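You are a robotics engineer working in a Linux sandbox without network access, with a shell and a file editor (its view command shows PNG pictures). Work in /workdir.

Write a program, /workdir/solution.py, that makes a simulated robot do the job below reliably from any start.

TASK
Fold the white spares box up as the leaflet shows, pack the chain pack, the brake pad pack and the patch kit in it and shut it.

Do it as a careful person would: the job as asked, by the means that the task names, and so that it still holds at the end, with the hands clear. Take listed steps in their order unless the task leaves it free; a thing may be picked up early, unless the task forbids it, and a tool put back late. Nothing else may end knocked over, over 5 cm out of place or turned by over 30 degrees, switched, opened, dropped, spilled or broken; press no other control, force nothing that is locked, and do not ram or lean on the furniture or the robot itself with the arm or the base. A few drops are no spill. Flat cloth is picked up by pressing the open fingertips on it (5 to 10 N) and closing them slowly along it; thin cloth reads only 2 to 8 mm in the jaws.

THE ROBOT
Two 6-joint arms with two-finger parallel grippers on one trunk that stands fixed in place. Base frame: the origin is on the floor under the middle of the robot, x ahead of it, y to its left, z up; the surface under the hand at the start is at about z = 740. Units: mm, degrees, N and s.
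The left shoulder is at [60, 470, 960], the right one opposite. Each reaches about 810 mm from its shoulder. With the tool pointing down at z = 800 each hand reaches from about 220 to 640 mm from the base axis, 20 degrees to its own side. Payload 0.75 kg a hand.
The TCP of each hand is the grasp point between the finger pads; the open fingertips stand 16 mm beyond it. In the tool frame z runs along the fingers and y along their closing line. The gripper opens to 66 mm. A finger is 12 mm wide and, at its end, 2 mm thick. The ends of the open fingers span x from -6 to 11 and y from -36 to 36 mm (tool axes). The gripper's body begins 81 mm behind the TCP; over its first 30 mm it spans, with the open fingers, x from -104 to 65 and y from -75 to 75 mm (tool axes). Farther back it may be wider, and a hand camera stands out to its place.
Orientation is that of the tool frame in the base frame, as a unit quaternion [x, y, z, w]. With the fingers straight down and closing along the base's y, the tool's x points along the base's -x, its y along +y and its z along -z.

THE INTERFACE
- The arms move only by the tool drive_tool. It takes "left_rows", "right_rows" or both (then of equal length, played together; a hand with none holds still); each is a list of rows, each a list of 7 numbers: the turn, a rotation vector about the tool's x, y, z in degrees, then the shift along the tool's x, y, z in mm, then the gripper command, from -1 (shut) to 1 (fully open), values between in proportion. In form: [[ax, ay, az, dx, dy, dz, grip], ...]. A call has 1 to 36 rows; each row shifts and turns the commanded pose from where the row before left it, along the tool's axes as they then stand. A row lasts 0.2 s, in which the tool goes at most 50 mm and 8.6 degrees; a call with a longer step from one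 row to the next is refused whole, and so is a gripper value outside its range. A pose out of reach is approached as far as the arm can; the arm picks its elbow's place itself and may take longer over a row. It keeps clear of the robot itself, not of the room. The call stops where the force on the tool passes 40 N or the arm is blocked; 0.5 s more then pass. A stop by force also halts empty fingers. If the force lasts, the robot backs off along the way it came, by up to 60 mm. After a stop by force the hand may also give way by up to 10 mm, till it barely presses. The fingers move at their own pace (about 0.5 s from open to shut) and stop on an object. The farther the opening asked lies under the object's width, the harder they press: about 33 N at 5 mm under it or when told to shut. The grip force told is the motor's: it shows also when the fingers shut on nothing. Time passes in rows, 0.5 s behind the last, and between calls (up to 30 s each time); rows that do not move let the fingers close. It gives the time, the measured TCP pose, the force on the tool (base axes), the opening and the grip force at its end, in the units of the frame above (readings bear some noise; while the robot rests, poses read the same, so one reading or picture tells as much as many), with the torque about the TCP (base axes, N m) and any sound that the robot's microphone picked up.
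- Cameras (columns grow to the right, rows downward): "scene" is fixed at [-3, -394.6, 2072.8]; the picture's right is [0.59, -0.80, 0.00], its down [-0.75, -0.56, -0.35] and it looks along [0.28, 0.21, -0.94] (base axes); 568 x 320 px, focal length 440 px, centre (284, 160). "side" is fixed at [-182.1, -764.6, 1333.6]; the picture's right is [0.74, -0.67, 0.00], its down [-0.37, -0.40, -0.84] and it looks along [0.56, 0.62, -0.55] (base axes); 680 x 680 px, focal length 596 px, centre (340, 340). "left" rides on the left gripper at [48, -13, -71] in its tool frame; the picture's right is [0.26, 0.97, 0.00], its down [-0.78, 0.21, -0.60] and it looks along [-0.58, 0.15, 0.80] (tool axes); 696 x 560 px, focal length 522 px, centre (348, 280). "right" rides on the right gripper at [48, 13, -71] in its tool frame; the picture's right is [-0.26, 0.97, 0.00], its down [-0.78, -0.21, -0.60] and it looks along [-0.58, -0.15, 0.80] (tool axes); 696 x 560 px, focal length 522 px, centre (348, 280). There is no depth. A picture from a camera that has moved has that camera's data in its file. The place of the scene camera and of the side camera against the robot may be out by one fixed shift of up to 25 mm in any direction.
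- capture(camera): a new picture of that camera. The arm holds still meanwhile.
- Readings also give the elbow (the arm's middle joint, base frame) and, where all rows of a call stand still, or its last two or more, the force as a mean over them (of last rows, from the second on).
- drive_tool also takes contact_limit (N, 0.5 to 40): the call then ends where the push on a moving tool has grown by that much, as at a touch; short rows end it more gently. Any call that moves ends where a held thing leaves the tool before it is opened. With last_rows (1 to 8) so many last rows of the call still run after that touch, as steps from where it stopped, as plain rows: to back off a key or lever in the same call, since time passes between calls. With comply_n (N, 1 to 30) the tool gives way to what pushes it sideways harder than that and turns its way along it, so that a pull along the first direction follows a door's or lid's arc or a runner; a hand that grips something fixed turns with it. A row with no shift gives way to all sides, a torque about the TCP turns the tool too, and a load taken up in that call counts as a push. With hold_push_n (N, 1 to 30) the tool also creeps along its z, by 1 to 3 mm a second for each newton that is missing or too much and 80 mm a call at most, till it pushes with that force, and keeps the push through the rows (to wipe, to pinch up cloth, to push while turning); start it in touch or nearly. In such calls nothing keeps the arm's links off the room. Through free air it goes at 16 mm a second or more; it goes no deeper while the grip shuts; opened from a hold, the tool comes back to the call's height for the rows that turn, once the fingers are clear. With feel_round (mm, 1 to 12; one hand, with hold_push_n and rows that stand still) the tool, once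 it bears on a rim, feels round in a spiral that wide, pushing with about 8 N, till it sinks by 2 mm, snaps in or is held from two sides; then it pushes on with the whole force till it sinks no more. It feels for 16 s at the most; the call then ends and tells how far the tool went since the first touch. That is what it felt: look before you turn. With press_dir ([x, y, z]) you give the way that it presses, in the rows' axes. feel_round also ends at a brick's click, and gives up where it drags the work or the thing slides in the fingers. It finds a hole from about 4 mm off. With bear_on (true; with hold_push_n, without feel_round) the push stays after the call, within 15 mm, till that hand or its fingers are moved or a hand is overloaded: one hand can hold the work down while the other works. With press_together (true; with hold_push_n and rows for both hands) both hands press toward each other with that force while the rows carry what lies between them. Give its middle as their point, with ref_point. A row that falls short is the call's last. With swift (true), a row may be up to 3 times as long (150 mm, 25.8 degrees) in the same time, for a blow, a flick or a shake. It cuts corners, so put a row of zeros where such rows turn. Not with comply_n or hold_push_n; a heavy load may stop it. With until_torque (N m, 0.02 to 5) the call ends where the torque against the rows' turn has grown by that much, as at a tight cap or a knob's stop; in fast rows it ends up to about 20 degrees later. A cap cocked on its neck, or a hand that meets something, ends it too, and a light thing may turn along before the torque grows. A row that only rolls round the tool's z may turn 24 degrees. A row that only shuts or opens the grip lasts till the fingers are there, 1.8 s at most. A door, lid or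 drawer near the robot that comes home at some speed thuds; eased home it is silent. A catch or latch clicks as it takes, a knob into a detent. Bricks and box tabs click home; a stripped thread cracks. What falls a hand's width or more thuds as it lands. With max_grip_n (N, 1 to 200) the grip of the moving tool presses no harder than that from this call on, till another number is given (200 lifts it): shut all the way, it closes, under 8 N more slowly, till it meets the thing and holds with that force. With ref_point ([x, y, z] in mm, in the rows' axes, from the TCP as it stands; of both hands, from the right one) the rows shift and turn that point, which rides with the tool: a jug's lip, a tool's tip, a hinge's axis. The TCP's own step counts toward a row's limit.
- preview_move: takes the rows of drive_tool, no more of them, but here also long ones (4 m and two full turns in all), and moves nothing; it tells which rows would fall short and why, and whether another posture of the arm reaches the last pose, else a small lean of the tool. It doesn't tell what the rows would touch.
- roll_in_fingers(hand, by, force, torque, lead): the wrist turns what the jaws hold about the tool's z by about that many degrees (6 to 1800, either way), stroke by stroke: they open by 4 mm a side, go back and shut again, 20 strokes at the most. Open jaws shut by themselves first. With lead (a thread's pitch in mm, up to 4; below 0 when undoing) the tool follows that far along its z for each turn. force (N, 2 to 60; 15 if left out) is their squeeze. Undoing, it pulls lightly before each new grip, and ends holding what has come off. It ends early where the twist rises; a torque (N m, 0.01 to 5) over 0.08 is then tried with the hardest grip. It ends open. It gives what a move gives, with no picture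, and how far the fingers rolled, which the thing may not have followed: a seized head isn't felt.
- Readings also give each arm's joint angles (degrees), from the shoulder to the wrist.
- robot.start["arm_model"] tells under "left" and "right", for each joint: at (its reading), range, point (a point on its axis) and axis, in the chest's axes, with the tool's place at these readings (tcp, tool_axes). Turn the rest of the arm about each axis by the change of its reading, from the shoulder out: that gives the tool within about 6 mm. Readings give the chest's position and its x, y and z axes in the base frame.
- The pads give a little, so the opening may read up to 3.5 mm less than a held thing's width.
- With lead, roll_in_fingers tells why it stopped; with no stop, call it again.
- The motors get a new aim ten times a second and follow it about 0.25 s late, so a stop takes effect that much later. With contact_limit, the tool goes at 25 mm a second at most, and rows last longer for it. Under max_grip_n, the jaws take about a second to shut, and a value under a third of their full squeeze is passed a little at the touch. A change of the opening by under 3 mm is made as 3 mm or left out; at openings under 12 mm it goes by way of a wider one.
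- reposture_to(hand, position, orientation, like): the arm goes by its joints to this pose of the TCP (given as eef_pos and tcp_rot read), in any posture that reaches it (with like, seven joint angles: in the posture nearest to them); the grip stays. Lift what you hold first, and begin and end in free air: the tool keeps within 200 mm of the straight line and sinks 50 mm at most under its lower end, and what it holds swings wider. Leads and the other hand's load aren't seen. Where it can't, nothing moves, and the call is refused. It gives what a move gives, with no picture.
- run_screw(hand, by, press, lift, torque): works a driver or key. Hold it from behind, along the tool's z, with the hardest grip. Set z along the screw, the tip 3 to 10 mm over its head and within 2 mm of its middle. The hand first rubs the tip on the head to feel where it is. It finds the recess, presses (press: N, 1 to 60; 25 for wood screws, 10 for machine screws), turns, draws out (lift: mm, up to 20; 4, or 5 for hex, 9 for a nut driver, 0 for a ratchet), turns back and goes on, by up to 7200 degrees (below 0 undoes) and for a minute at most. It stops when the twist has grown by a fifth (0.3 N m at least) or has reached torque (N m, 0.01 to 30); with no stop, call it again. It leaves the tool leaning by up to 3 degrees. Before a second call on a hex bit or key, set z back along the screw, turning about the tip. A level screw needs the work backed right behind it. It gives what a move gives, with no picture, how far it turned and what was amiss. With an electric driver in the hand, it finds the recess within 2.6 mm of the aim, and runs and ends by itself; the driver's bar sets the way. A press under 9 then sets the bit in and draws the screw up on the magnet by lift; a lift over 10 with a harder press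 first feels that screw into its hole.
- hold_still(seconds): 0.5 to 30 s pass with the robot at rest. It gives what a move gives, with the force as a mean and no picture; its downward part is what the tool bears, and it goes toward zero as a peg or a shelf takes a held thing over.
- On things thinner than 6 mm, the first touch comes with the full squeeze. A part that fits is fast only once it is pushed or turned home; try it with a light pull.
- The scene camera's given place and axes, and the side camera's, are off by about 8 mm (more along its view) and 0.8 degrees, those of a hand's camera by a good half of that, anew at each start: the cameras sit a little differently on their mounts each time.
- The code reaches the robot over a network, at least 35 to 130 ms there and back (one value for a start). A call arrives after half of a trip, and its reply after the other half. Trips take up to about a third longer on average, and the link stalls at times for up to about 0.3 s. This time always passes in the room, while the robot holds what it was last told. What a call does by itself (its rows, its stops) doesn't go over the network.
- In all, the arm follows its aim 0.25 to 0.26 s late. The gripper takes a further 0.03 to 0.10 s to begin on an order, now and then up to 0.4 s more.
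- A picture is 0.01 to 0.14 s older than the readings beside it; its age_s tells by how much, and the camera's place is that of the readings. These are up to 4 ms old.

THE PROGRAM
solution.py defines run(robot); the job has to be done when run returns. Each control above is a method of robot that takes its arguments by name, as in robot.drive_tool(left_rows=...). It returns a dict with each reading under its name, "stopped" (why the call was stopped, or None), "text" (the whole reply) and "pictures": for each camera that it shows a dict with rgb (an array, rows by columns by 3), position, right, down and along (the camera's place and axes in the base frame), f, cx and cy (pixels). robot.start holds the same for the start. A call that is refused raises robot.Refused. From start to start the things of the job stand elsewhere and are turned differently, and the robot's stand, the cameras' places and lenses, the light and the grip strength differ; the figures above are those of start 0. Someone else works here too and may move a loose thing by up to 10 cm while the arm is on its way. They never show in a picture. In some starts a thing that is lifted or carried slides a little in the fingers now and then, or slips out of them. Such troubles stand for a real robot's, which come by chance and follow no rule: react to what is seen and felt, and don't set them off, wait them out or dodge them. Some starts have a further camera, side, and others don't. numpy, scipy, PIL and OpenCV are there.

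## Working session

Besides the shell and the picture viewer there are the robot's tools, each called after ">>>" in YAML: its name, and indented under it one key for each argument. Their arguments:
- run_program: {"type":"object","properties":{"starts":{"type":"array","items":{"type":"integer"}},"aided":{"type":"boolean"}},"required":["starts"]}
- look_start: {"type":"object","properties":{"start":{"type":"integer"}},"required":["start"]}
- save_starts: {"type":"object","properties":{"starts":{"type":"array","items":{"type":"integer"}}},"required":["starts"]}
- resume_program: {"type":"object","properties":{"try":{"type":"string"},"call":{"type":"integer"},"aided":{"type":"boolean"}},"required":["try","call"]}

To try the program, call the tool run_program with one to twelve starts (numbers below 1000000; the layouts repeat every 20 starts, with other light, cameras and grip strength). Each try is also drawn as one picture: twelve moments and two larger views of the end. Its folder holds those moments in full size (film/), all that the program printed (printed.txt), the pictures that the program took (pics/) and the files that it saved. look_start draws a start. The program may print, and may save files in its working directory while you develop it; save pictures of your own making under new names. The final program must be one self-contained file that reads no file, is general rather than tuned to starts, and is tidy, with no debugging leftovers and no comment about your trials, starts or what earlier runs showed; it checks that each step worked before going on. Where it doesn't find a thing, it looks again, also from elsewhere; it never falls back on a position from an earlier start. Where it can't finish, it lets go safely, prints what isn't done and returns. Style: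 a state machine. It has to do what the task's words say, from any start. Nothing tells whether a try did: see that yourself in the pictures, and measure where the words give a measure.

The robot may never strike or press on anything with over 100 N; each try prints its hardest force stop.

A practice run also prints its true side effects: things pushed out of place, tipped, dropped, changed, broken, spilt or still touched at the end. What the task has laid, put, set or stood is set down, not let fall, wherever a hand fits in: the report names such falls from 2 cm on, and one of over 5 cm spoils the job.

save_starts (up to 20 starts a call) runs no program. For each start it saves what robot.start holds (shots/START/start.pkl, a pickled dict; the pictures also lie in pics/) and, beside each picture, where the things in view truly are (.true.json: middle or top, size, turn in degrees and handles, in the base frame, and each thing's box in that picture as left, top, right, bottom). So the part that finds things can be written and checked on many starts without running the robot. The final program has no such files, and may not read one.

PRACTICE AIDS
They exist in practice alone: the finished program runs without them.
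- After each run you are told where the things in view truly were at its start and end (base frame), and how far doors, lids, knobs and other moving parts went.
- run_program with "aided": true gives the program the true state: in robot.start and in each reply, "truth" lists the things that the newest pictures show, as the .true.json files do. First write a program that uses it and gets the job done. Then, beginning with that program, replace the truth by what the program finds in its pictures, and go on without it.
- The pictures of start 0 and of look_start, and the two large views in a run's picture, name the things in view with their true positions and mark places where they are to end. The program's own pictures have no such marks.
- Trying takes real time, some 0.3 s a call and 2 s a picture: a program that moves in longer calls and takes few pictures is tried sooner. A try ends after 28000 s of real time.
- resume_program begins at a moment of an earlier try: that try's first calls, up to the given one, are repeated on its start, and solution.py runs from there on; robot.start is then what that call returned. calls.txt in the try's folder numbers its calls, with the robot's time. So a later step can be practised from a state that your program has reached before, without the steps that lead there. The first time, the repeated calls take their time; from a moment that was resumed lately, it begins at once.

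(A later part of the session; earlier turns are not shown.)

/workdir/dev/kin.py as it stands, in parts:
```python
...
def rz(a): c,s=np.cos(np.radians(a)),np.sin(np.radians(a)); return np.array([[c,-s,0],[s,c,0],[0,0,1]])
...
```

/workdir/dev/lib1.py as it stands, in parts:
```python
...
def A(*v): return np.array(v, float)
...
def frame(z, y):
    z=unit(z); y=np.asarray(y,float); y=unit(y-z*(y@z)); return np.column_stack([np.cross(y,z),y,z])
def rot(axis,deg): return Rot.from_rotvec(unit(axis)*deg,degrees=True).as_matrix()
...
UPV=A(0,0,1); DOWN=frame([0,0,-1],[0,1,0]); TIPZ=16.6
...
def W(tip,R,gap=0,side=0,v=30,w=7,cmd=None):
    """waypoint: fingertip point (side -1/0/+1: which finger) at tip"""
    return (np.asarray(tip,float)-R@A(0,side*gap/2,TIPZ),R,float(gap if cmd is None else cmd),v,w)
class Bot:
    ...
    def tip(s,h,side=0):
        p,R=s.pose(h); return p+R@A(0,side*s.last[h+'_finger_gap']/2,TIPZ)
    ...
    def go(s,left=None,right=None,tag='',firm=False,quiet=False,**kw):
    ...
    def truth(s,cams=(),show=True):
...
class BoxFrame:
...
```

```bash
cd /workdir/dev; cat > e2.py <<'E'
def run(robot):
    b=Bot(robot); B=BoxFrame(b.truth())
    def R(phi): return rot(B.v,-phi)@B.R@rz(90)@DOWN
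    def st(tag,p,**kw):
        b.go(right=p,tag=tag,quiet=True,**kw); T=b.truth(show=False); L=b.last
        print(tag,'A',B.R.T@(b.tip('right',1)-B.o),'B',B.R.T@(b.tip('right',-1)-B.o),'F',L['right_wrist_force'],L['right_wrist_torque'][1],'g',L['right_finger_gap'],L['right_grip_force'],T['']['centre'][:2],T['left side']['now'])
        return T['left side']['now']
    ua=87; d=-9; v=-20; a=96.5-ua
    for force in (8,13):
        b.go(right=W(B(ua,v,30),R(-5),66,1),tag='over',quiet=True); b.truth(['right'],show=False)
        b.go(right=W(B(ua,v,10),R(-5),66,1,v=8),quiet=True)
        st('down',W(B(ua,v,d),R(-4.5),66,1,v=4),firm=True)
        st('squeeze',[W(B(ua,v,d),R(-4.5),66,1,cmd=45)]*2,max_grip_n=force,firm=True)
        for phi in (-2,0,3,8,16,24,32):
            g=a*np.cos(np.radians(phi))+np.sqrt(53.5**2-(a*np.sin(np.radians(phi)))**2)-1
            ang=st(f'roll{phi}',W(B(ua,v,d),R(phi),g,1,cmd=45,w=1.5),firm=True)
            if b.last['right_finger_gap']<50: break
        st('open',[W(B(ua,v,d+3),R(phi),63,1,cmd=66)]*2,firm=True)
        ang=st('up',W(B(ua,v,50),R(phi),66,1))
        B=BoxFrame(b.truth())
        if ang>4: break
E
cat kin.py lib1.py e2.py > ../solution.py
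```

```text
(no output)
```

>>> run_program:
  starts: [0]
  aided: true

```text
start 0: the program ran to its end; ended at 36 s after 23 calls; force stops 0; side effects: none; picture: runs/010_start0/film.png
truly, at the start (base frame, mm): white spares box middle [374.0, -262.0, 741.0], turned -176.0 degrees; chain pack middle [496.0, 101.0, 759.0], turned -104.0 degrees; white spares box inside top [374.0, -264.0, 743.0], turned -176.0 degrees; brake pad pack middle [411.0, 125.0, 758.0], turned -108.0 degrees; patch kit middle [329.0, 148.0, 758.0], turned -111.0 degrees; spares board middle [411.0, 125.0, 744.0], turned -106.0 degrees; white spares box front wall middle [367.0, -154.0, 741.0], turned to -0.0 degrees (shut 90.0, open 0.0); white spares box left side middle [497.0, -254.0, 741.0], turned to 0.0 degrees (shut 90.0, open 0.0); white spares box back wall middle [381.0, -370.0, 741.0], turned to -0.0 degrees (shut 90.0, open 0.0); white spares box right side middle [251.0, -271.0, 741.0], turned to 0.0 degrees (shut 90.0, open 0.0); white spares box wall top middle [365.0, -124.0, 741.0], turned to -0.0 degrees (shut 90.0, open 0.0); white spares box inner wall middle [363.0, -95.0, 741.0], turned to -0.0 degrees (shut 90.0, open 0.0); white spares box left front ear middle [489.0, -146.0, 741.0], turned to -0.0 degrees (shut 90.0, open 0.0); white spares box left back ear middle [504.0, -361.0, 741.0], turned to 0.0 degrees (shut 90.0, open 0.0); white spares box right front ear middle [244.0, -163.0, 741.0], turned to -0.0 degrees (shut 90.0, open 0.0); white spares box right back ear middle [259.0, -378.0, 741.0], turned to 0.0 degrees (shut 90.0, open 0.0)
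truly, at the end (base frame, mm): white spares box middle [362.0, -265.0, 742.0], turned -175.0 degrees; chain pack middle [496.0, 101.0, 759.0], turned -104.0 degrees; white spares box inside top [362.0, -267.0, 743.0], turned -175.0 degrees; brake pad pack middle [411.0, 125.0, 758.0], turned -108.0 degrees; patch kit middle [329.0, 148.0, 758.0], turned -111.0 degrees; white spares box left side middle [485.0, -254.0, 742.0], turned to 0.0 degrees (shut 90.0, open 0.0); white spares box left back ear middle [494.0, -362.0, 742.0], turned to 0.2 degrees (shut 90.0, open 0.0); white spares box left front ear middle [475.0, -147.0, 742.0], turned to 0.0 degrees (shut 90.0, open 0.0); white spares box back wall middle [371.0, -373.0, 742.0], turned to -0.0 degrees (shut 90.0, open 0.0); white spares box front wall middle [353.0, -157.0, 742.0], turned to -0.0 degrees (shut 90.0, open 0.0); white spares box left lid wing middle [492.0, -469.0, 742.0], turned to 0.0 degrees (shut 90.0, open 0.0); box leaflet middle [695.0, -226.0, 873.0], turned -89.0 degrees; white spares box wall top middle [350.0, -128.0, 742.0], turned to -0.0 degrees (shut 90.0, open 0.0); white spares box inner wall middle [347.0, -98.0, 742.0], turned to -0.0 degrees (shut 90.0, open 0.0); white spares box lid middle [380.0, -476.0, 741.0], turned to 0.0 degrees (shut 90.0, open 0.0); white spares box right side middle [239.0, -276.0, 742.0], turned to 0.0 degrees (shut 90.0, open 0.0)
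truly, parts that move: white spares box front wall turns from 90 (shut) to 0 (open) degrees: -0 at the start, -0 to -0 on the way, -0 at the end; white spares box left side turns from 90 (shut) to 0 (open) degrees: 0 at the start, 0 to 12.5 on the way, 0 at the end; white spares box back wall turns from 90 (shut) to 0 (open) degrees: -0 at the start, -0 to -0 on the way, -0 at the end; white spares box right side turns from 90 (shut) to 0 (open) degrees: 0 at the start, 0 to 0 on the way, 0 at the end; white spares box wall top turns from 90 (shut) to 0 (open) degrees: -0 at the start, -0 to -0 on the way, -0 at the end; white spares box inner wall turns from 90 (shut) to 0 (open) degrees: -0 at the start, -0 to -0 on the way, -0 at the end; white spares box left front ear turns from 90 (shut) to 0 (open) degrees: -0 at the start, -0 to -0 on the way, 0 at the end; white spares box left back ear turns from 90 (shut) to 0 (open) degrees: 0 at the start, 0 to 0.2 on the way, 0.2 at the end
   BOX [374.0, -262.0, 741.0] -176.0 0 {}
down A [ 90.8 -19.4   4.2] B [154.7 -19.8  -0.3] F [-5.7, -2.3, 18.0] -0.31 g 64.0 0.1 [374.0, -262.0] 0.0
squeeze A [100.6 -19.1   3.1] B [151.6 -19.6   0.2] F [-2.1, -1.7, 13.1] 0.22 g 51.1 5.4 [376.0, -262.0] 0.0
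roll-2 A [100.7 -19.1   2.8] B [151.8 -19.6   2. ] F [0.8, -0.9, 13.9] 0.59 g 51.1 5.7 [376.0, -262.0] 2.1
roll0 A [100.8 -19.3   3. ] B [151.9 -19.8   3.8] F [1.3, 0.2, 14.4] 0.61 g 51.1 4.9 [377.0, -262.0] 4.2
roll3 A [100.7 -19.5   3. ] B [151.7 -20.    6.5] F [1.3, -0.6, 14.4] 0.64 g 51.1 4.5 [377.0, -262.0] 6.8
roll8 A [102.1 -15.6   3.1] B [145.4 -15.7  10.1] F [1.2, 1.0, 11.4] 0.39 g 43.8 0.4 [377.0, -262.0] 0.0
open A [ 94.  -16.2   3.4] B [158.6 -16.5  14.3] F [3.4, 1.5, 5.9] 0.09 g 65.5 0.0 [371.0, -263.0] 0.1
up A [ 85.6 -19.   47.5] B [150.8 -19.2  56. ] F [0.0, 0.8, -2.7] -0.05 g 65.8 0.1 [369.0, -264.0] 0.1
   BOX [369.0, -264.0, 742.0] -176.0 0 {}
down A [ 92.1 -17.9   4.3] B [156.8 -18.2  -0. ] F [-4.5, -3.0, 14.4] -0.22 g 64.8 0.1 [369.0, -264.0] 0.1
squeeze A [100.7 -17.6   3. ] B [150.6 -17.8   0.1] F [-4.2, -2.1, 13.0] 0.06 g 50.0 11.5 [371.0, -263.0] -0.0
roll-2 A [101.  -17.8   3.1] B [151.  -18.1   2.2] F [1.8, 1.3, 14.6] 0.59 g 50.0 11.1 [371.0, -263.0] 2.3
roll0 A [100.8 -17.9   3. ] B [150.8 -18.4   4.2] F [-0.2, -0.8, 15.7] 0.59 g 50.0 11.1 [371.0, -263.0] 4.5
roll3 A [100.6 -18.3   3. ] B [150.5 -18.8   6.4] F [3.0, 0.6, 13.1] 0.62 g 50.0 11.3 [371.0, -263.0] 7.1
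roll8 A [100.6 -18.5   3.4] B [149.9 -19.1  11.5] F [1.6, 0.9, 13.1] 0.63 g 50.0 11.1 [371.0, -263.0] 12.5
roll16 A [101.8 -19.    2.8] B [146.3 -19.5  16.4] F [0.4, -0.7, 10.9] 0.36 g 46.5 0.0 [372.0, -264.0] -0.0
open A [ 96.9 -18.    3. ] B [158.6 -18.5  23. ] F [5.5, 0.4, 7.4] 0.17 g 64.8 0.1 [367.0, -264.0] 0.0
up A [ 85.2 -20.6  48.4] B [148.2 -21.2  66.1] F [0.3, 0.9, -1.5] -0.05 g 65.5 0.2 [362.0, -265.0] 0.0
   BOX [362.0, -265.0, 742.0] -175.0 0 {}
```

```bash
cd /workdir/dev; cat > e2.py <<'E'
def run(robot):
    b=Bot(robot); B=BoxFrame(b.truth())
    def R(phi): return rot(B.v,-phi)@B.R@rz(90)@DOWN
    def st(tag,p,**kw):
        b.go(right=p,tag=tag,quiet=True,**kw); T=b.truth(show=False); L=b.last
        print(tag,'A',B.R.T@(b.tip('right',1)-B.o),'B',B.R.T@(b.tip('right',-1)-B.o),'F',L['right_wrist_force'],L['right_wrist_torque'][1],'g',L['right_finger_gap'],L['right_grip_force'],T['']['centre'][:2],T['left side']['now'])
        return T['left side']['now']
    ua=84; d=-11; v=-20; a=8
    for force in (9,):
        b.go(right=W(B(ua,v,30),R(-5),66,1),tag='over',quiet=True); b.truth(['right'],show=False)
        b.go(right=W(B(ua,v,10),R(-5),66,1,v=8),quiet=True)
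        st('down',W(B(ua,v,d),R(-3.5),66,1,v=4),firm=True)
        st('squeeze',[W(B(ua,v,d),R(-3.5),66,1,cmd=45)]*2,max_grip_n=force,firm=True)
        for phi in (-1,3,6,8,10,12,14,16,18,20,23,26,29,32,36,40):
            g=a*np.cos(np.radians(phi))+np.sqrt(53.5**2-(a*np.sin(np.radians(phi)))**2)-1
            ang=st(f'roll{phi}',W(B(ua,v,d),R(phi),g,1,cmd=45,w=1.5),firm=True)
            if b.last['right_finger_gap']<48: break
        st('open',[W(B(ua,v,d+3),R(phi),63,1,cmd=66)]*2,firm=True)
        ang=st('up',W(B(ua,v,50),R(phi),66,1))
        B=BoxFrame(b.truth())
        if ang>4: break
E
cat kin.py lib1.py e2.py > ../solution.py
```

```text
(no output)
```

>>> run_program:
  starts: [0]
  aided: true

```text
start 0: the program ran to its end; ended at 19 s after 11 calls; force stops 0; side effects: none; picture: runs/011_start0/film.png
truly, at the start (base frame, mm): white spares box middle [374.0, -262.0, 741.0], turned -176.0 degrees; chain pack middle [496.0, 101.0, 759.0], turned -104.0 degrees; white spares box inside top [374.0, -264.0, 743.0], turned -176.0 degrees; brake pad pack middle [411.0, 125.0, 758.0], turned -108.0 degrees; patch kit middle [329.0, 148.0, 758.0], turned -111.0 degrees; spares board middle [411.0, 125.0, 744.0], turned -106.0 degrees; white spares box front wall middle [367.0, -154.0, 741.0], turned to -0.0 degrees (shut 90.0, open 0.0); white spares box left side middle [497.0, -254.0, 741.0], turned to 0.0 degrees (shut 90.0, open 0.0); white spares box back wall middle [381.0, -370.0, 741.0], turned to -0.0 degrees (shut 90.0, open 0.0); white spares box right side middle [251.0, -271.0, 741.0], turned to 0.0 degrees (shut 90.0, open 0.0); white spares box wall top middle [365.0, -124.0, 741.0], turned to -0.0 degrees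 (shut 90.0, open 0.0); white spares box inner wall middle [363.0, -95.0, 741.0], turned to -0.0 degrees (shut 90.0, open 0.0); white spares box left front ear middle [489.0, -146.0, 741.0], turned to -0.0 degrees (shut 90.0, open 0.0); white spares box left back ear middle [504.0, -361.0, 741.0], turned to 0.0 degrees (shut 90.0, open 0.0); white spares box right front ear middle [244.0, -163.0, 741.0], turned to -0.0 degrees (shut 90.0, open 0.0); white spares box right back ear middle [259.0, -378.0, 741.0], turned to 0.0 degrees (shut 90.0, open 0.0)
truly, at the end (base frame, mm): white spares box middle [375.0, -261.0, 742.0], turned -176.0 degrees; chain pack middle [496.0, 101.0, 759.0], turned -104.0 degrees; white spares box inside top [375.0, -263.0, 743.0], turned -176.0 degrees; brake pad pack middle [411.0, 125.0, 758.0], turned -108.0 degrees; patch kit middle [329.0, 148.0, 758.0], turned -111.0 degrees; white spares box left side middle [498.0, -252.0, 742.0], turned to 0.1 degrees (shut 90.0, open 0.0); white spares box left back ear middle [505.0, -359.0, 742.0], turned to 0.0 degrees (shut 90.0, open 0.0); white spares box left front ear middle [490.0, -145.0, 742.0], turned to 0.1 degrees (shut 90.0, open 0.0); white spares box back wall middle [382.0, -369.0, 742.0], turned to -0.0 degrees (shut 90.0, open 0.0); white spares box front wall middle [367.0, -153.0, 742.0], turned to 0.0 degrees (shut 90.0, open 0.0); box leaflet middle [695.0, -226.0, 873.0], turned -89.0 degrees; white spares box wall top middle [365.0, -123.0, 742.0], turned to -0.0 degrees (shut 90.0, open 0.0); white spares box left lid wing middle [502.0, -467.0, 742.0], turned to 0.0 degrees (shut 90.0, open 0.0); white spares box inner wall middle [363.0, -94.0, 742.0], turned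 to -0.0 degrees (shut 90.0, open 0.0); white spares box lid middle [390.0, -472.0, 741.0], turned to 0.0 degrees (shut 90.0, open 0.0); white spares box right side middle [252.0, -270.0, 742.0], turned to 0.0 degrees (shut 90.0, open 0.0)
truly, parts that move: white spares box front wall turns from 90 (shut) to 0 (open) degrees: -0 at the start, -0 to -0 on the way, 0 at the end; white spares box left side turns from 90 (shut) to 0 (open) degrees: 0 at the start, 0 to 10.9 on the way, 0.1 at the end; white spares box back wall turns from 90 (shut) to 0 (open) degrees: -0 at the start, -0 to -0 on the way, -0 at the end; white spares box right side turns from 90 (shut) to 0 (open) degrees: 0 at the start, 0 to 0 on the way, 0 at the end; white spares box wall top turns from 90 (shut) to 0 (open) degrees: -0 at the start, -0 to -0 on the way, -0 at the end; white spares box inner wall turns from 90 (shut) to 0 (open) degrees: -0 at the start, -0 to -0 on the way, -0 at the end; white spares box left front ear turns from 90 (shut) to 0 (open) degrees: -0 at the start, -0 to 0.1 on the way, 0.1 at the end; white spares box left back ear turns from 90 (shut) to 0 (open) degrees: 0 at the start, 0 to 0 on the way, 0 at the end
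   BOX [374.0, -262.0, 741.0] -176.0 0 {}
down A [ 89.5 -19.4   3. ] B [155.5 -19.8   0. ] F [0.0, -0.5, 17.6] 0.83 g 66.1 0.3 [374.0, -262.0] 0.0
squeeze A [ 92.3 -18.7   3.2] B [151.7 -19.    0.4] F [-2.0, -1.4, 18.0] 0.72 g 59.5 8.1 [376.0, -261.0] 0.1
roll-1 A [ 92.3 -18.5   3. ] B [151.8 -19.    3. ] F [-1.3, -1.6, 16.9] 0.78 g 59.5 8.2 [377.0, -261.0] 3.1
roll3 A [ 92.6 -19.    3.2] B [151.6 -19.5   7.3] F [-0.4, -1.0, 17.6] 0.84 g 59.1 6.9 [377.0, -261.0] 7.6
roll6 A [ 92.4 -19.2   3.1] B [151.  -19.7  10.1] F [-1.4, -1.9, 18.7] 0.93 g 59.1 6.4 [377.0, -261.0] 10.9
roll8 A [ 95.7 -18.7   3.1] B [142.7 -19.   10.7] F [-3.1, -1.7, 17.3] 0.66 g 47.6 2.0 [380.0, -260.0] 0.0
open A [ 91.9 -18.4   3.3] B [156.  -18.8  14.4] F [1.1, -0.6, 7.4] 0.08 g 65.1 0.0 [377.0, -261.0] 0.1
up A [ 82.9 -19.3  47.7] B [147.8 -19.8  56.2] F [-0.1, 0.5, -3.5] -0.02 g 65.5 0.1 [375.0, -261.0] 0.1
   BOX [375.0, -261.0, 742.0] -176.0 0 {}
```

```bash
cd /workdir/dev; sed -i 's/d=-11; v=-20/d=-15; v=-20/; s/for force in (9,):/for force in (17,):/; s/ua=84/ua=82/; s/R(-3.5)/R(-4.2)/g; s/for phi in (-1,3,6,8,10,12,14,16,18,20,23,26,29,32,36,40)/for phi in (-1,6,10,13,16,19,22,26,30,35,40)/' e2.py; cat kin.py lib1.py e2.py > ../solution.py
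```

```text
(no output)
```

>>> run_program:
  starts: [0]
  aided: true

```text
start 0: the program ran to its end; ended at 20 s after 10 calls; force stops 0; side effects: none; picture: runs/012_start0/film.png
truly, at the start (base frame, mm): white spares box middle [374.0, -262.0, 741.0], turned -176.0 degrees; chain pack middle [496.0, 101.0, 759.0], turned -104.0 degrees; white spares box inside top [374.0, -264.0, 743.0], turned -176.0 degrees; brake pad pack middle [411.0, 125.0, 758.0], turned -108.0 degrees; patch kit middle [329.0, 148.0, 758.0], turned -111.0 degrees; spares board middle [411.0, 125.0, 744.0], turned -106.0 degrees; white spares box front wall middle [367.0, -154.0, 741.0], turned to -0.0 degrees (shut 90.0, open 0.0); white spares box left side middle [497.0, -254.0, 741.0], turned to 0.0 degrees (shut 90.0, open 0.0); white spares box back wall middle [381.0, -370.0, 741.0], turned to -0.0 degrees (shut 90.0, open 0.0); white spares box right side middle [251.0, -271.0, 741.0], turned to 0.0 degrees (shut 90.0, open 0.0); white spares box wall top middle [365.0, -124.0, 741.0], turned to -0.0 degrees (shut 90.0, open 0.0); white spares box inner wall middle [363.0, -95.0, 741.0], turned to -0.0 degrees (shut 90.0, open 0.0); white spares box left front ear middle [489.0, -146.0, 741.0], turned to -0.0 degrees (shut 90.0, open 0.0); white spares box left back ear middle [504.0, -361.0, 741.0], turned to 0.0 degrees (shut 90.0, open 0.0); white spares box right front ear middle [244.0, -163.0, 741.0], turned to -0.0 degrees (shut 90.0, open 0.0); white spares box right back ear middle [259.0, -378.0, 741.0], turned to 0.0 degrees (shut 90.0, open 0.0)
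truly, at the end (base frame, mm): white spares box middle [373.0, -261.0, 742.0], turned -176.0 degrees; chain pack middle [496.0, 101.0, 759.0], turned -104.0 degrees; white spares box inside top [373.0, -262.0, 743.0], turned -176.0 degrees; brake pad pack middle [411.0, 125.0, 758.0], turned -108.0 degrees; patch kit middle [329.0, 148.0, 758.0], turned -111.0 degrees; white spares box left side middle [496.0, -252.0, 742.0], turned to 0.1 degrees (shut 90.0, open 0.0); white spares box left back ear middle [503.0, -359.0, 742.0], turned to 0.0 degrees (shut 90.0, open 0.0); white spares box left front ear middle [488.0, -145.0, 742.0], turned to 0.0 degrees (shut 90.0, open 0.0); white spares box back wall middle [381.0, -369.0, 742.0], turned to -0.0 degrees (shut 90.0, open 0.0); white spares box front wall middle [366.0, -153.0, 742.0], turned to 0.0 degrees (shut 90.0, open 0.0); white spares box wall top middle [364.0, -123.0, 742.0], turned to -0.0 degrees (shut 90.0, open 0.0); white spares box left lid wing middle [500.0, -467.0, 742.0], turned to 0.0 degrees (shut 90.0, open 0.0); box leaflet middle [695.0, -226.0, 873.0], turned -89.0 degrees; white spares box inner wall middle [362.0, -93.0, 742.0], turned to -0.0 degrees (shut 90.0, open 0.0); white spares box lid middle [388.0, -471.0, 741.0], turned to 0.0 degrees (shut 90.0, open 0.0); white spares box right side middle [250.0, -269.0, 742.0], turned to 0.0 degrees (shut 90.0, open 0.0)
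truly, parts that move: white spares box front wall turns from 90 (shut) to 0 (open) degrees: -0 at the start, -0 to -0 on the way, 0 at the end; white spares box left side turns from 90 (shut) to 0 (open) degrees: 0 at the start, 0 to 11.9 on the way, 0.1 at the end; white spares box back wall turns from 90 (shut) to 0 (open) degrees: -0 at the start, -0 to -0 on the way, -0 at the end; white spares box right side turns from 90 (shut) to 0 (open) degrees: 0 at the start, 0 to 0 on the way, 0 at the end; white spares box wall top turns from 90 (shut) to 0 (open) degrees: -0 at the start, -0 to -0 on the way, -0 at the end; white spares box inner wall turns from 90 (shut) to 0 (open) degrees: -0 at the start, -0 to -0 on the way, -0 at the end; white spares box left front ear turns from 90 (shut) to 0 (open) degrees: -0 at the start, -0 to -0 on the way, 0 at the end; white spares box left back ear turns from 90 (shut) to 0 (open) degrees: 0 at the start, 0 to 0 on the way, 0 at the end
   BOX [374.0, -262.0, 741.0] -176.0 0 {}
down A [ 88.6 -19.5   3.5] B [152.5 -19.9  -0.3] F [-9.3, -4.3, 22.2] -0.42 g 64.0 0.1 [375.0, -261.0] -0.0
squeeze A [ 93.1 -19.1   3.3] B [151.8 -19.7   0.2] F [-1.9, -2.1, 21.4] 0.83 g 58.8 15.7 [377.0, -261.0] 0.1
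roll-1 A [ 93.2 -19.5   3. ] B [151.6 -20.    3.4] F [-0.6, -1.9, 22.1] 0.85 g 58.4 15.7 [377.0, -261.0] 3.8
roll6 A [ 93.4 -19.9   3.1] B [151.  -20.5  10.6] F [-2.3, -2.2, 21.7] 1.02 g 58.1 16.7 [377.0, -261.0] 11.9
roll10 A [ 99.  -19.    2.9] B [142.8 -19.3  12. ] F [-4.2, -3.0, 20.9] 0.46 g 44.8 1.2 [379.0, -260.0] 0.1
open A [ 95.3 -18.5   3.4] B [158.5 -19.3  17.6] F [1.9, -0.7, 10.9] 0.12 g 64.8 0.0 [376.0, -260.0] 0.1
up A [ 80.  -20.5  47.6] B [144.9 -21.3  58.5] F [0.1, 0.3, -1.6] -0.03 g 65.8 0.1 [373.0, -261.0] 0.1
   BOX [373.0, -261.0, 742.0] -176.0 0 {}
```

```bash
cd /workdir/dev; sed -i 's/for phi in (-1,6,10,13,16,19,22,26,30,35,40)/for phi in (-1,5,5.5,6,6.5,7,7.5,8,8.5,9,9.5,10,11,12,13,16,19,22,26,30,35,40)/' e2.py; sed -i "s/            if b.last\['right_finger_gap'\]<48: break/            if phi in (6,8): b.truth(['right'],show=False)\n            if b.last['right_finger_gap']<48: break/" e2.py; cat kin.py lib1.py e2.py > ../solution.py
```

```text
(no output)
```

>>> run_program:
  starts: [0]
  aided: true

```text
start 0: the program ran to its end; ended at 26 s after 21 calls; force stops 0; side effects: none; picture: runs/013_start0/film.png
truly, at the start (base frame, mm): white spares box middle [374.0, -262.0, 741.0], turned -176.0 degrees; chain pack middle [496.0, 101.0, 759.0], turned -104.0 degrees; white spares box inside top [374.0, -264.0, 743.0], turned -176.0 degrees; brake pad pack middle [411.0, 125.0, 758.0], turned -108.0 degrees; patch kit middle [329.0, 148.0, 758.0], turned -111.0 degrees; spares board middle [411.0, 125.0, 744.0], turned -106.0 degrees; white spares box front wall middle [367.0, -154.0, 741.0], turned to -0.0 degrees (shut 90.0, open 0.0); white spares box left side middle [497.0, -254.0, 741.0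], turned to 0.0 degrees (shut 90.0, open 0.0); white spares box back wall middle [381.0, -370.0, 741.0], turned to -0.0 degrees (shut 90.0, open 0.0); white spares box right side middle [251.0, -271.0, 741.0], turned to 0.0 degrees (shut 90.0, open 0.0); white spares box wall top middle [365.0, -124.0, 741.0], turned to -0.0 degrees (shut 90.0, open 0.0); white spares box inner wall middle [363.0, -95.0, 741.0], turned to -0.0 degrees (shut 90.0, open 0.0); white spares box left front ear middle [489.0, -146.0, 741.0], turned to -0.0 degrees (shut 90.0, open 0.0); white spares box left back ear middle [504.0, -361.0, 741.0], turned to 0.0 degrees (shut 90.0, open 0.0); white spares box right front ear middle [244.0, -163.0, 741.0], turned to -0.0 degrees (shut 90.0, open 0.0); white spares box right back ear middle [259.0, -378.0, 741.0], turned to 0.0 degrees (shut 90.0, open 0.0)
truly, at the end (base frame, mm): white spares box middle [373.0, -261.0, 742.0], turned -176.0 degrees; chain pack middle [496.0, 101.0, 759.0], turned -104.0 degrees; white spares box inside top [373.0, -263.0, 743.0], turned -176.0 degrees; brake pad pack middle [411.0, 125.0, 758.0], turned -108.0 degrees; patch kit middle [329.0, 148.0, 758.0], turned -111.0 degrees; white spares box left side middle [496.0, -252.0, 742.0], turned to 1.5 degrees (shut 90.0, open 0.0); white spares box left back ear middle [504.0, -359.0, 742.0], turned to 0.1 degrees (shut 90.0, open 0.0); white spares box left front ear middle [488.0, -145.0, 742.0], turned to 0.0 degrees (shut 90.0, open 0.0); white spares box back wall middle [381.0, -369.0, 742.0], turned to -0.0 degrees (shut 90.0, open 0.0); white spares box front wall middle [365.0, -153.0, 742.0], turned to 0.1 degrees (shut 90.0, open 0.0); white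 spares box left lid wing middle [501.0, -467.0, 742.0], turned to 0.0 degrees (shut 90.0, open 0.0); white spares box wall top middle [363.0, -123.0, 742.0], turned to 0.0 degrees (shut 90.0, open 0.0); box leaflet middle [695.0, -226.0, 873.0], turned -89.0 degrees; white spares box inner wall middle [361.0, -94.0, 742.0], turned to -0.0 degrees (shut 90.0, open 0.0); white spares box lid middle [388.0, -472.0, 741.0], turned to 0.0 degrees (shut 90.0, open 0.0); white spares box right side middle [250.0, -270.0, 742.0], turned to 0.0 degrees (shut 90.0, open 0.0)
truly, parts that move: white spares box front wall turns from 90 (shut) to 0 (open) degrees: -0 at the start, -0 to 0.1 on the way, 0.1 at the end; white spares box left side turns from 90 (shut) to 0 (open) degrees: 0 at the start, 0 to 16.8 on the way, 1.5 at the end; white spares box back wall turns from 90 (shut) to 0 (open) degrees: -0 at the start, -0 to -0 on the way, -0 at the end; white spares box right side turns from 90 (shut) to 0 (open) degrees: 0 at the start, 0 to 0 on the way, 0 at the end; white spares box wall top turns from 90 (shut) to 0 (open) degrees: -0 at the start, -0 to -0 on the way, 0 at the end; white spares box inner wall turns from 90 (shut) to 0 (open) degrees: -0 at the start, -0 to -0 on the way, -0 at the end; white spares box left front ear turns from 90 (shut) to 0 (open) degrees: -0 at the start, -0 to -0 on the way, 0 at the end; white spares box left back ear turns from 90 (shut) to 0 (open) degrees: 0 at the start, 0 to 0.1 on the way, 0.1 at the end
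   BOX [374.0, -262.0, 741.0] -176.0 0 {}
down A [ 89.1 -19.    3.3] B [153.  -19.6  -0.3] F [-8.7, -4.5, 22.4] -0.42 g 64.0 0.1 [377.0, -261.0] -0.0
squeeze A [ 92.5 -18.8   3.3] B [152.9 -19.4   0.2] F [-1.9, -2.1, 21.4] 0.85 g 60.5 15.7 [378.0, -260.0] 0.3
roll-1 A [ 92.5 -19.1   3. ] B [152.7 -19.7   3.6] F [-0.5, -1.9, 22.1] 0.87 g 60.2 15.7 [378.0, -260.0] 4.2
roll5 A [ 92.8 -19.4   3. ] B [152.2 -20.    9.8] F [-2.0, -2.3, 22.0] 1.04 g 59.8 16.7 [378.0, -260.0] 11.1
roll5.5 A [ 92.8 -19.4   3.1] B [152.2 -20.   10.3] F [-2.2, -2.6, 22.5] 1.04 g 59.8 15.6 [378.0, -260.0] 11.7
roll6 A [ 92.9 -19.6   3. ] B [152.2 -20.1  10.8] F [-2.3, -2.0, 22.6] 1.03 g 59.8 16.0 [378.0, -260.0] 12.3
roll6.5 A [ 92.7 -19.4   3.2] B [151.9 -20.   11.5] F [-1.8, -2.1, 23.4] 1.05 g 59.8 15.9 [378.0, -260.0] 13.0
roll7 A [ 92.8 -19.3   3.1] B [151.9 -20.   11.8] F [-1.8, -1.7, 21.9] 1.02 g 59.8 15.1 [378.0, -260.0] 13.3
roll7.5 A [ 92.8 -19.5   3.1] B [151.8 -20.   12.5] F [-1.8, -2.3, 21.7] 1.04 g 59.8 14.9 [378.0, -260.0] 14.0
roll8 A [ 92.8 -19.8   3. ] B [151.8 -20.4  12.9] F [-2.2, -3.3, 21.7] 1.05 g 59.8 14.8 [378.0, -260.0] 14.5
roll8.5 A [ 93.  -19.9   3.1] B [151.5 -20.3  13.7] F [-2.5, -3.8, 22.6] 1.08 g 59.5 15.1 [378.0, -260.0] 15.5
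roll9 A [ 93.  -19.6   3.2] B [151.4 -20.2  14.4] F [-1.5, -3.1, 21.3] 1.02 g 59.5 14.1 [378.0, -260.0] 16.1
roll9.5 A [ 93.  -19.7   3.2] B [151.3 -20.3  15. ] F [-1.7, -3.3, 22.0] 0.97 g 59.5 14.6 [378.0, -260.0] 16.8
roll10 A [ 97.7 -19.1   3.1] B [141.6 -19.5  12. ] F [-3.7, -3.1, 20.6] 0.61 g 44.8 0.1 [380.0, -260.0] 1.5
open A [ 94.2 -18.7   3.2] B [157.4 -19.4  17.6] F [2.1, -0.6, 11.3] 0.16 g 64.8 0.0 [377.0, -260.0] 1.5
up A [ 79.8 -21.7  48.8] B [144.6 -22.3  59.7] F [-0.5, 0.6, -2.5] -0.08 g 65.8 0.1 [373.0, -261.0] 1.5
   BOX [373.0, -261.0, 742.0] -176.0 0 {'left side': 1.5}
```

```bash
cd /workdir/dev; cat > e2.py <<'E'
def run(robot):
    b=Bot(robot); B=BoxFrame(b.truth())
    def R(phi): return rot(B.v,-phi)@B.R@rz(90)@DOWN
    def st(tag,p,**kw):
        b.go(right=p,tag=tag,quiet=True,**kw); T=b.truth(show=False); L=b.last
        print(tag,'A',B.R.T@(b.tip('right',1)-B.o),'B',B.R.T@(b.tip('right',-1)-B.o),'F',L['right_wrist_force'],L['right_wrist_torque'][1],'g',L['right_finger_gap'],L['right_grip_force'],T['']['centre'][:2],T['left side']['now'])
        return T['left side']['now']
    ua=82; d=-15; v=-20; a=8
    def w(phi,sp): return W(B(ua,v,d),R(phi),a*np.cos(np.radians(phi))+np.sqrt(53.5**2-(a*np.sin(np.radians(phi)))**2)-1,1,cmd=45,w=sp)
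    for force,plan in ((12,[(4,2,30),(4.1,2,30),(4.2,2,0),(30,2,0)]),(12,[(30,8,0)])):
        b.go(right=W(B(ua,v,30),R(-5),66,1),tag='over',quiet=True); b.truth(['right'],show=False)
        b.go(right=W(B(ua,v,10),R(-5),66,1,v=8),quiet=True)
        st('down',W(B(ua,v,d),R(-4.2),66,1,v=4),firm=True)
        st('squeeze',[W(B(ua,v,d),R(-4.2),66,1,cmd=45)]*2,max_grip_n=force,firm=True)
        for phi,sp,wait in plan:
            ang=st(f'roll{phi}',w(phi,sp),firm=True)
            if wait: robot.hold_still(seconds=wait)
            if b.last['right_finger_gap']<48: print(b.last['text'][:300]); break
        st('open',[W(B(ua,v,d+3),R(phi),63,1,cmd=66)]*2,firm=True)
        ang=st('up',W(B(ua,v,50),R(phi),66,1))
        B=BoxFrame(b.truth())
        if ang>4: break
E
cat kin.py lib1.py e2.py > ../solution.py
```

```text
(no output)
```

>>> run_program:
  starts: [0]
  aided: true

```text
start 0: the program ran to its end; ended at 97 s after 21 calls; force stops 0; side effects: none; picture: runs/014_start0/film.png
truly, at the start (base frame, mm): white spares box middle [374.0, -262.0, 741.0], turned -176.0 degrees; chain pack middle [496.0, 101.0, 759.0], turned -104.0 degrees; white spares box inside top [374.0, -264.0, 743.0], turned -176.0 degrees; brake pad pack middle [411.0, 125.0, 758.0], turned -108.0 degrees; patch kit middle [329.0, 148.0, 758.0], turned -111.0 degrees; spares board middle [411.0, 125.0, 744.0], turned -106.0 degrees; white spares box front wall middle [367.0, -154.0, 741.0], turned to -0.0 degrees (shut 90.0, open 0.0); white spares box left side middle [497.0, -254.0, 741.0], turned to 0.0 degrees (shut 90.0, open 0.0); white spares box back wall middle [381.0, -370.0, 741.0], turned to -0.0 degrees (shut 90.0, open 0.0); white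 spares box right side middle [251.0, -271.0, 741.0], turned to 0.0 degrees (shut 90.0, open 0.0); white spares box wall top middle [365.0, -124.0, 741.0], turned to -0.0 degrees (shut 90.0, open 0.0); white spares box inner wall middle [363.0, -95.0, 741.0], turned to -0.0 degrees (shut 90.0, open 0.0); white spares box left front ear middle [489.0, -146.0, 741.0], turned to -0.0 degrees (shut 90.0, open 0.0); white spares box left back ear middle [504.0, -361.0, 741.0], turned to 0.0 degrees (shut 90.0, open 0.0); white spares box right front ear middle [244.0, -163.0, 741.0], turned to -0.0 degrees (shut 90.0, open 0.0); white spares box right back ear middle [259.0, -378.0, 741.0], turned to 0.0 degrees (shut 90.0, open 0.0)
truly, at the end (base frame, mm): white spares box middle [370.0, -261.0, 742.0], turned -175.0 degrees; chain pack middle [496.0, 101.0, 759.0], turned -104.0 degrees; white spares box inside top [370.0, -262.0, 743.0], turned -175.0 degrees; brake pad pack middle [411.0, 125.0, 758.0], turned -108.0 degrees; patch kit middle [329.0, 148.0, 758.0], turned -111.0 degrees; white spares box left side middle [493.0, -251.0, 744.0], turned to 5.3 degrees (shut 90.0, open 0.0); white spares box left back ear middle [501.0, -358.0, 744.0], turned to 0.0 degrees (shut 90.0, open 0.0); white spares box left front ear middle [483.0, -143.0, 744.0], turned to 0.0 degrees (shut 90.0, open 0.0); white spares box back wall middle [379.0, -369.0, 742.0], turned to -0.0 degrees (shut 90.0, open 0.0); white spares box front wall middle [361.0, -153.0, 742.0], turned to 0.0 degrees (shut 90.0, open 0.0); white spares box wall top middle [358.0, -123.0, 742.0], turned to 0.0 degrees (shut 90.0, open 0.0); white spares box left lid wing middle [500.0, -465.0, 742.0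], turned to 0.0 degrees (shut 90.0, open 0.0); box leaflet middle [695.0, -226.0, 873.0], turned -89.0 degrees; white spares box inner wall middle [356.0, -94.0, 742.0], turned to 0.0 degrees (shut 90.0, open 0.0); white spares box lid middle [388.0, -471.0, 741.0], turned to 0.0 degrees (shut 90.0, open 0.0); white spares box right side middle [247.0, -271.0, 742.0], turned to 0.0 degrees (shut 90.0, open 0.0)
truly, parts that move: white spares box front wall turns from 90 (shut) to 0 (open) degrees: -0 at the start, -0 to 0.1 on the way, 0 at the end; white spares box left side turns from 90 (shut) to 0 (open) degrees: 0 at the start, 0 to 10 on the way, 5.3 at the end; white spares box back wall turns from 90 (shut) to 0 (open) degrees: -0 at the start, -0 to -0 on the way, -0 at the end; white spares box right side turns from 90 (shut) to 0 (open) degrees: 0 at the start, 0 to 0 on the way, 0 at the end; white spares box wall top turns from 90 (shut) to 0 (open) degrees: -0 at the start, -0 to -0 on the way, 0 at the end; white spares box inner wall turns from 90 (shut) to 0 (open) degrees: -0 at the start, -0 to -0 on the way, 0 at the end; white spares box left front ear turns from 90 (shut) to 0 (open) degrees: -0 at the start, -0 to -0 on the way, 0 at the end; white spares box left back ear turns from 90 (shut) to 0 (open) degrees: 0 at the start, 0 to 0 on the way, 0 at the end
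   BOX [374.0, -262.0, 741.0] -176.0 0 {}
down A [ 88.6 -19.5   3.5] B [152.5 -19.9  -0.3] F [-9.3, -4.3, 22.2] -0.42 g 64.0 0.1 [375.0, -261.0] -0.0
squeeze A [ 92.8 -19.1   3.3] B [151.8 -19.6   0.2] F [-4.9, -3.7, 21.6] 0.72 g 59.1 9.9 [377.0, -261.0] 0.0
roll4 A [ 92.7 -19.5   3.1] B [151.5 -20.2   8.7] F [-3.1, -3.6, 21.1] 0.98 g 59.1 10.2 [377.0, -261.0] 9.6
roll4.1 A [ 93.7 -19.    3.2] B [151.8 -19.7   9.1] F [-1.3, -2.1, 20.6] 0.87 g 58.4 10.0 [377.0, -261.0] 9.9
roll4.2 A [ 94.6 -18.4   3.2] B [152.3 -18.8   9.4] F [0.3, -1.8, 19.5] 0.84 g 58.1 9.9 [378.0, -260.0] 10.0
roll30 A [ 98.  -19.6   3. ] B [135.9 -20.5  26.3] F [-4.6, -2.0, 16.7] 0.37 g 44.4 0.1 [381.0, -259.0] 3.5
time_s: 80.0
left_eef_pos: [346.5, 65.8, 985.8]
left_tcp_rot: [0.001, 1.0, 0.01, -0.006]
left_wrist_force: [0.1, 1.0, 0.3]
left_wrist_torque: [-0.04, 0.01, -0.01]
left_finger_gap: 66.1
left_grip_force: 0.1
left_joint angles: [54.7, 29.6, 0.0, 61.6, 0.0, 90.2, 54.5]
left_elbow: [175.9, 306.9, 1191.0]
open A [ 93.8 -19.2   3.2] B [148.4 -19.8  37.3] F [3.5, -0.9, 9.9] 0.08 g 64.4 0.0 [378.0, -259.0] 3.5
up A [ 81.4 -21.6  50.1] B [138.9 -22.1  82.8] F [1.0, 0.7, -2.8] 0.06 g 66.1 0.1 [373.0, -260.0] 3.5
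   BOX [373.0, -260.0, 742.0] -175.0 0 {'left side': 3.5}
down A [ 86.9 -18.4   3.9] B [150.  -18.6  -0.3] F [-11.7, -5.2, 25.7] -0.35 g 63.3 0.0 [373.0, -261.0] 3.3
squeeze A [ 93.1 -18.    3. ] B [150.  -18.3  -0.1] F [-7.2, -4.5, 21.3] 0.61 g 57.0 9.9 [374.0, -260.0] 3.4
roll30 A [ 97.5 -18.8   3. ] B [135.  -19.7  26.1] F [-4.5, -3.2, 16.5] 0.39 g 44.1 0.1 [378.0, -259.0] 5.3
time_s: 94.5
left_eef_pos: [346.5, 65.8, 985.7]
left_tcp_rot: [0.001, 1.0, 0.01, -0.006]
left_wrist_force: [0.2, 1.1, 0.8]
left_wrist_torque: [-0.05, 0.0, 0.02]
left_finger_gap: 66.1
left_grip_force: 0.1
left_joint angles: [54.7, 29.6, 0.0, 61.6, 0.0, 90.2, 54.5]
left_elbow: [175.9, 306.9, 1191.0]
r
open A [ 93.7 -18.1   3.3] B [148.2 -19.   37.6] F [3.2, -0.6, 8.7] 0.08 g 64.4 0.0 [374.0, -259.0] 5.3
up A [ 80.6 -21.5  48.8] B [138.1 -22.5  81.5] F [-0.5, -0.6, -3.6] -0.02 g 66.1 0.0 [370.0, -261.0] 5.3
   BOX [370.0, -261.0, 742.0] -175.0 0 {'left side': 5.3}
```

```bash
cd /workdir/runs/013_start0; ls pics/*right.png; python3 - <<'E'
from PIL import Image
import glob
f=sorted(glob.glob('pics/*right.png'))
ims=[Image.open(x).convert('RGB').rotate(180) for x in f[-1:]]
im=ims[0]
a=im.crop((430,250,600,400)).resize((635,560),Image.LANCZOS).point(lambda v:min(255,int(255*(v/255)**0.6)))
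W=Image.new('RGB',(696+635,560)); W.paste(im,(0,0)); W.paste(a,(696,0)); W.save('/workdir/tmp/m.png')
E
```

```text
pics/000_right.png
pics/002_right.png
pics/012_right.png
pics/018_right.png
```

View /workdir/tmp/m.png

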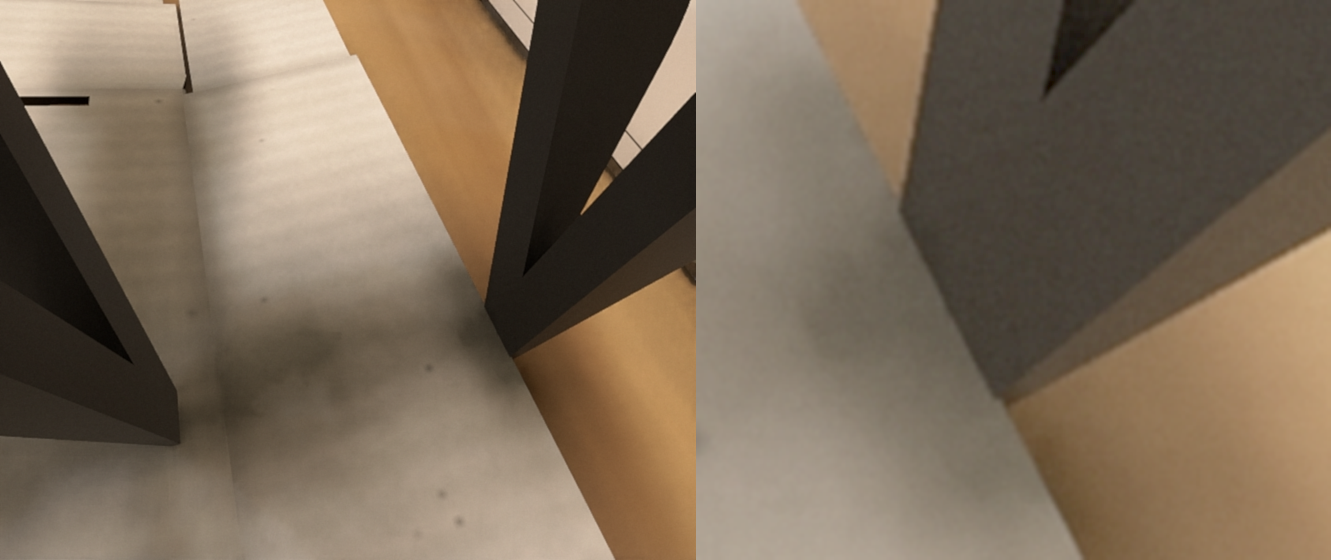

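```bash
cd /workdir/dev; cat > e2.py <<'E'
def run(robot):
    b=Bot(robot); B=BoxFrame(b.truth())
    def thumb(name,pa,out,force,yaw=0,flip=1,L=53.5,a=8,phis=(-1,4,8,12,16,20,25,30,36,42)):
        nonlocal B
        o=B.R@A(*out,0); ax=np.cross(o,UPV)
        def R(phi): return rot(ax,phi)@rz(yaw)@frame(-UPV,-flip*o)
        def st(p,**kw):
            b.go(right=p,quiet=True,**kw); T=b.truth(show=False); L=b.last
            return f"{T[name]['now']}/{L['right_finger_gap']:.0f}/{L['right_grip_force']:.0f}/w{(b.tip('right',-flip)[2]-740):.1f}"
        P=lambda d:B(*pa,d); d=-13
        def w(phi): return W(P(d),R(phi),a*np.cos(np.radians(phi))+np.sqrt(L**2-(a*np.sin(np.radians(phi)))**2)-1,flip,cmd=42,w=2)
        b.go(right=W(P(60),R(-5),66,flip),quiet=True); b.truth(['right'],show=False)
        b.go(right=W(P(10),R(-5),66,flip,v=8),quiet=True)
        s=[st(W(P(d),R(-4),66,flip,v=4),firm=True),st([W(P(d),R(-4),66,flip,cmd=42)]*2,max_grip_n=force,firm=True)]
        for phi in phis:
            s.append(st(w(phi),firm=True))
            if b.last['right_finger_gap']<45: break
        st([W(P(d+3),R(phi),63,flip,cmd=66)]*2,firm=True)
        s.append(st(W(P(60),R(phi),66,flip)))
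        print(name,force,yaw,*s); B=BoxFrame(b.truth())
    thumb('left side',(83.5,-30),(1,0),9,yaw=12)
    thumb('left side',(83,-20),(1,0),9)
    thumb('left side',(83,-20),(1,0),9)
    thumb('right side',(-85,0),(-1,0),9,flip=-1)
    thumb('left front ear',(120,74.5),(0,1),6,flip=-1,L=61,a=3)
    thumb('inner wall',(0,128.5),(0,1),9,flip=-1,L=55,a=8)
E
cat kin.py lib1.py e2.py > ../solution.py
```

```text
(no output)
```

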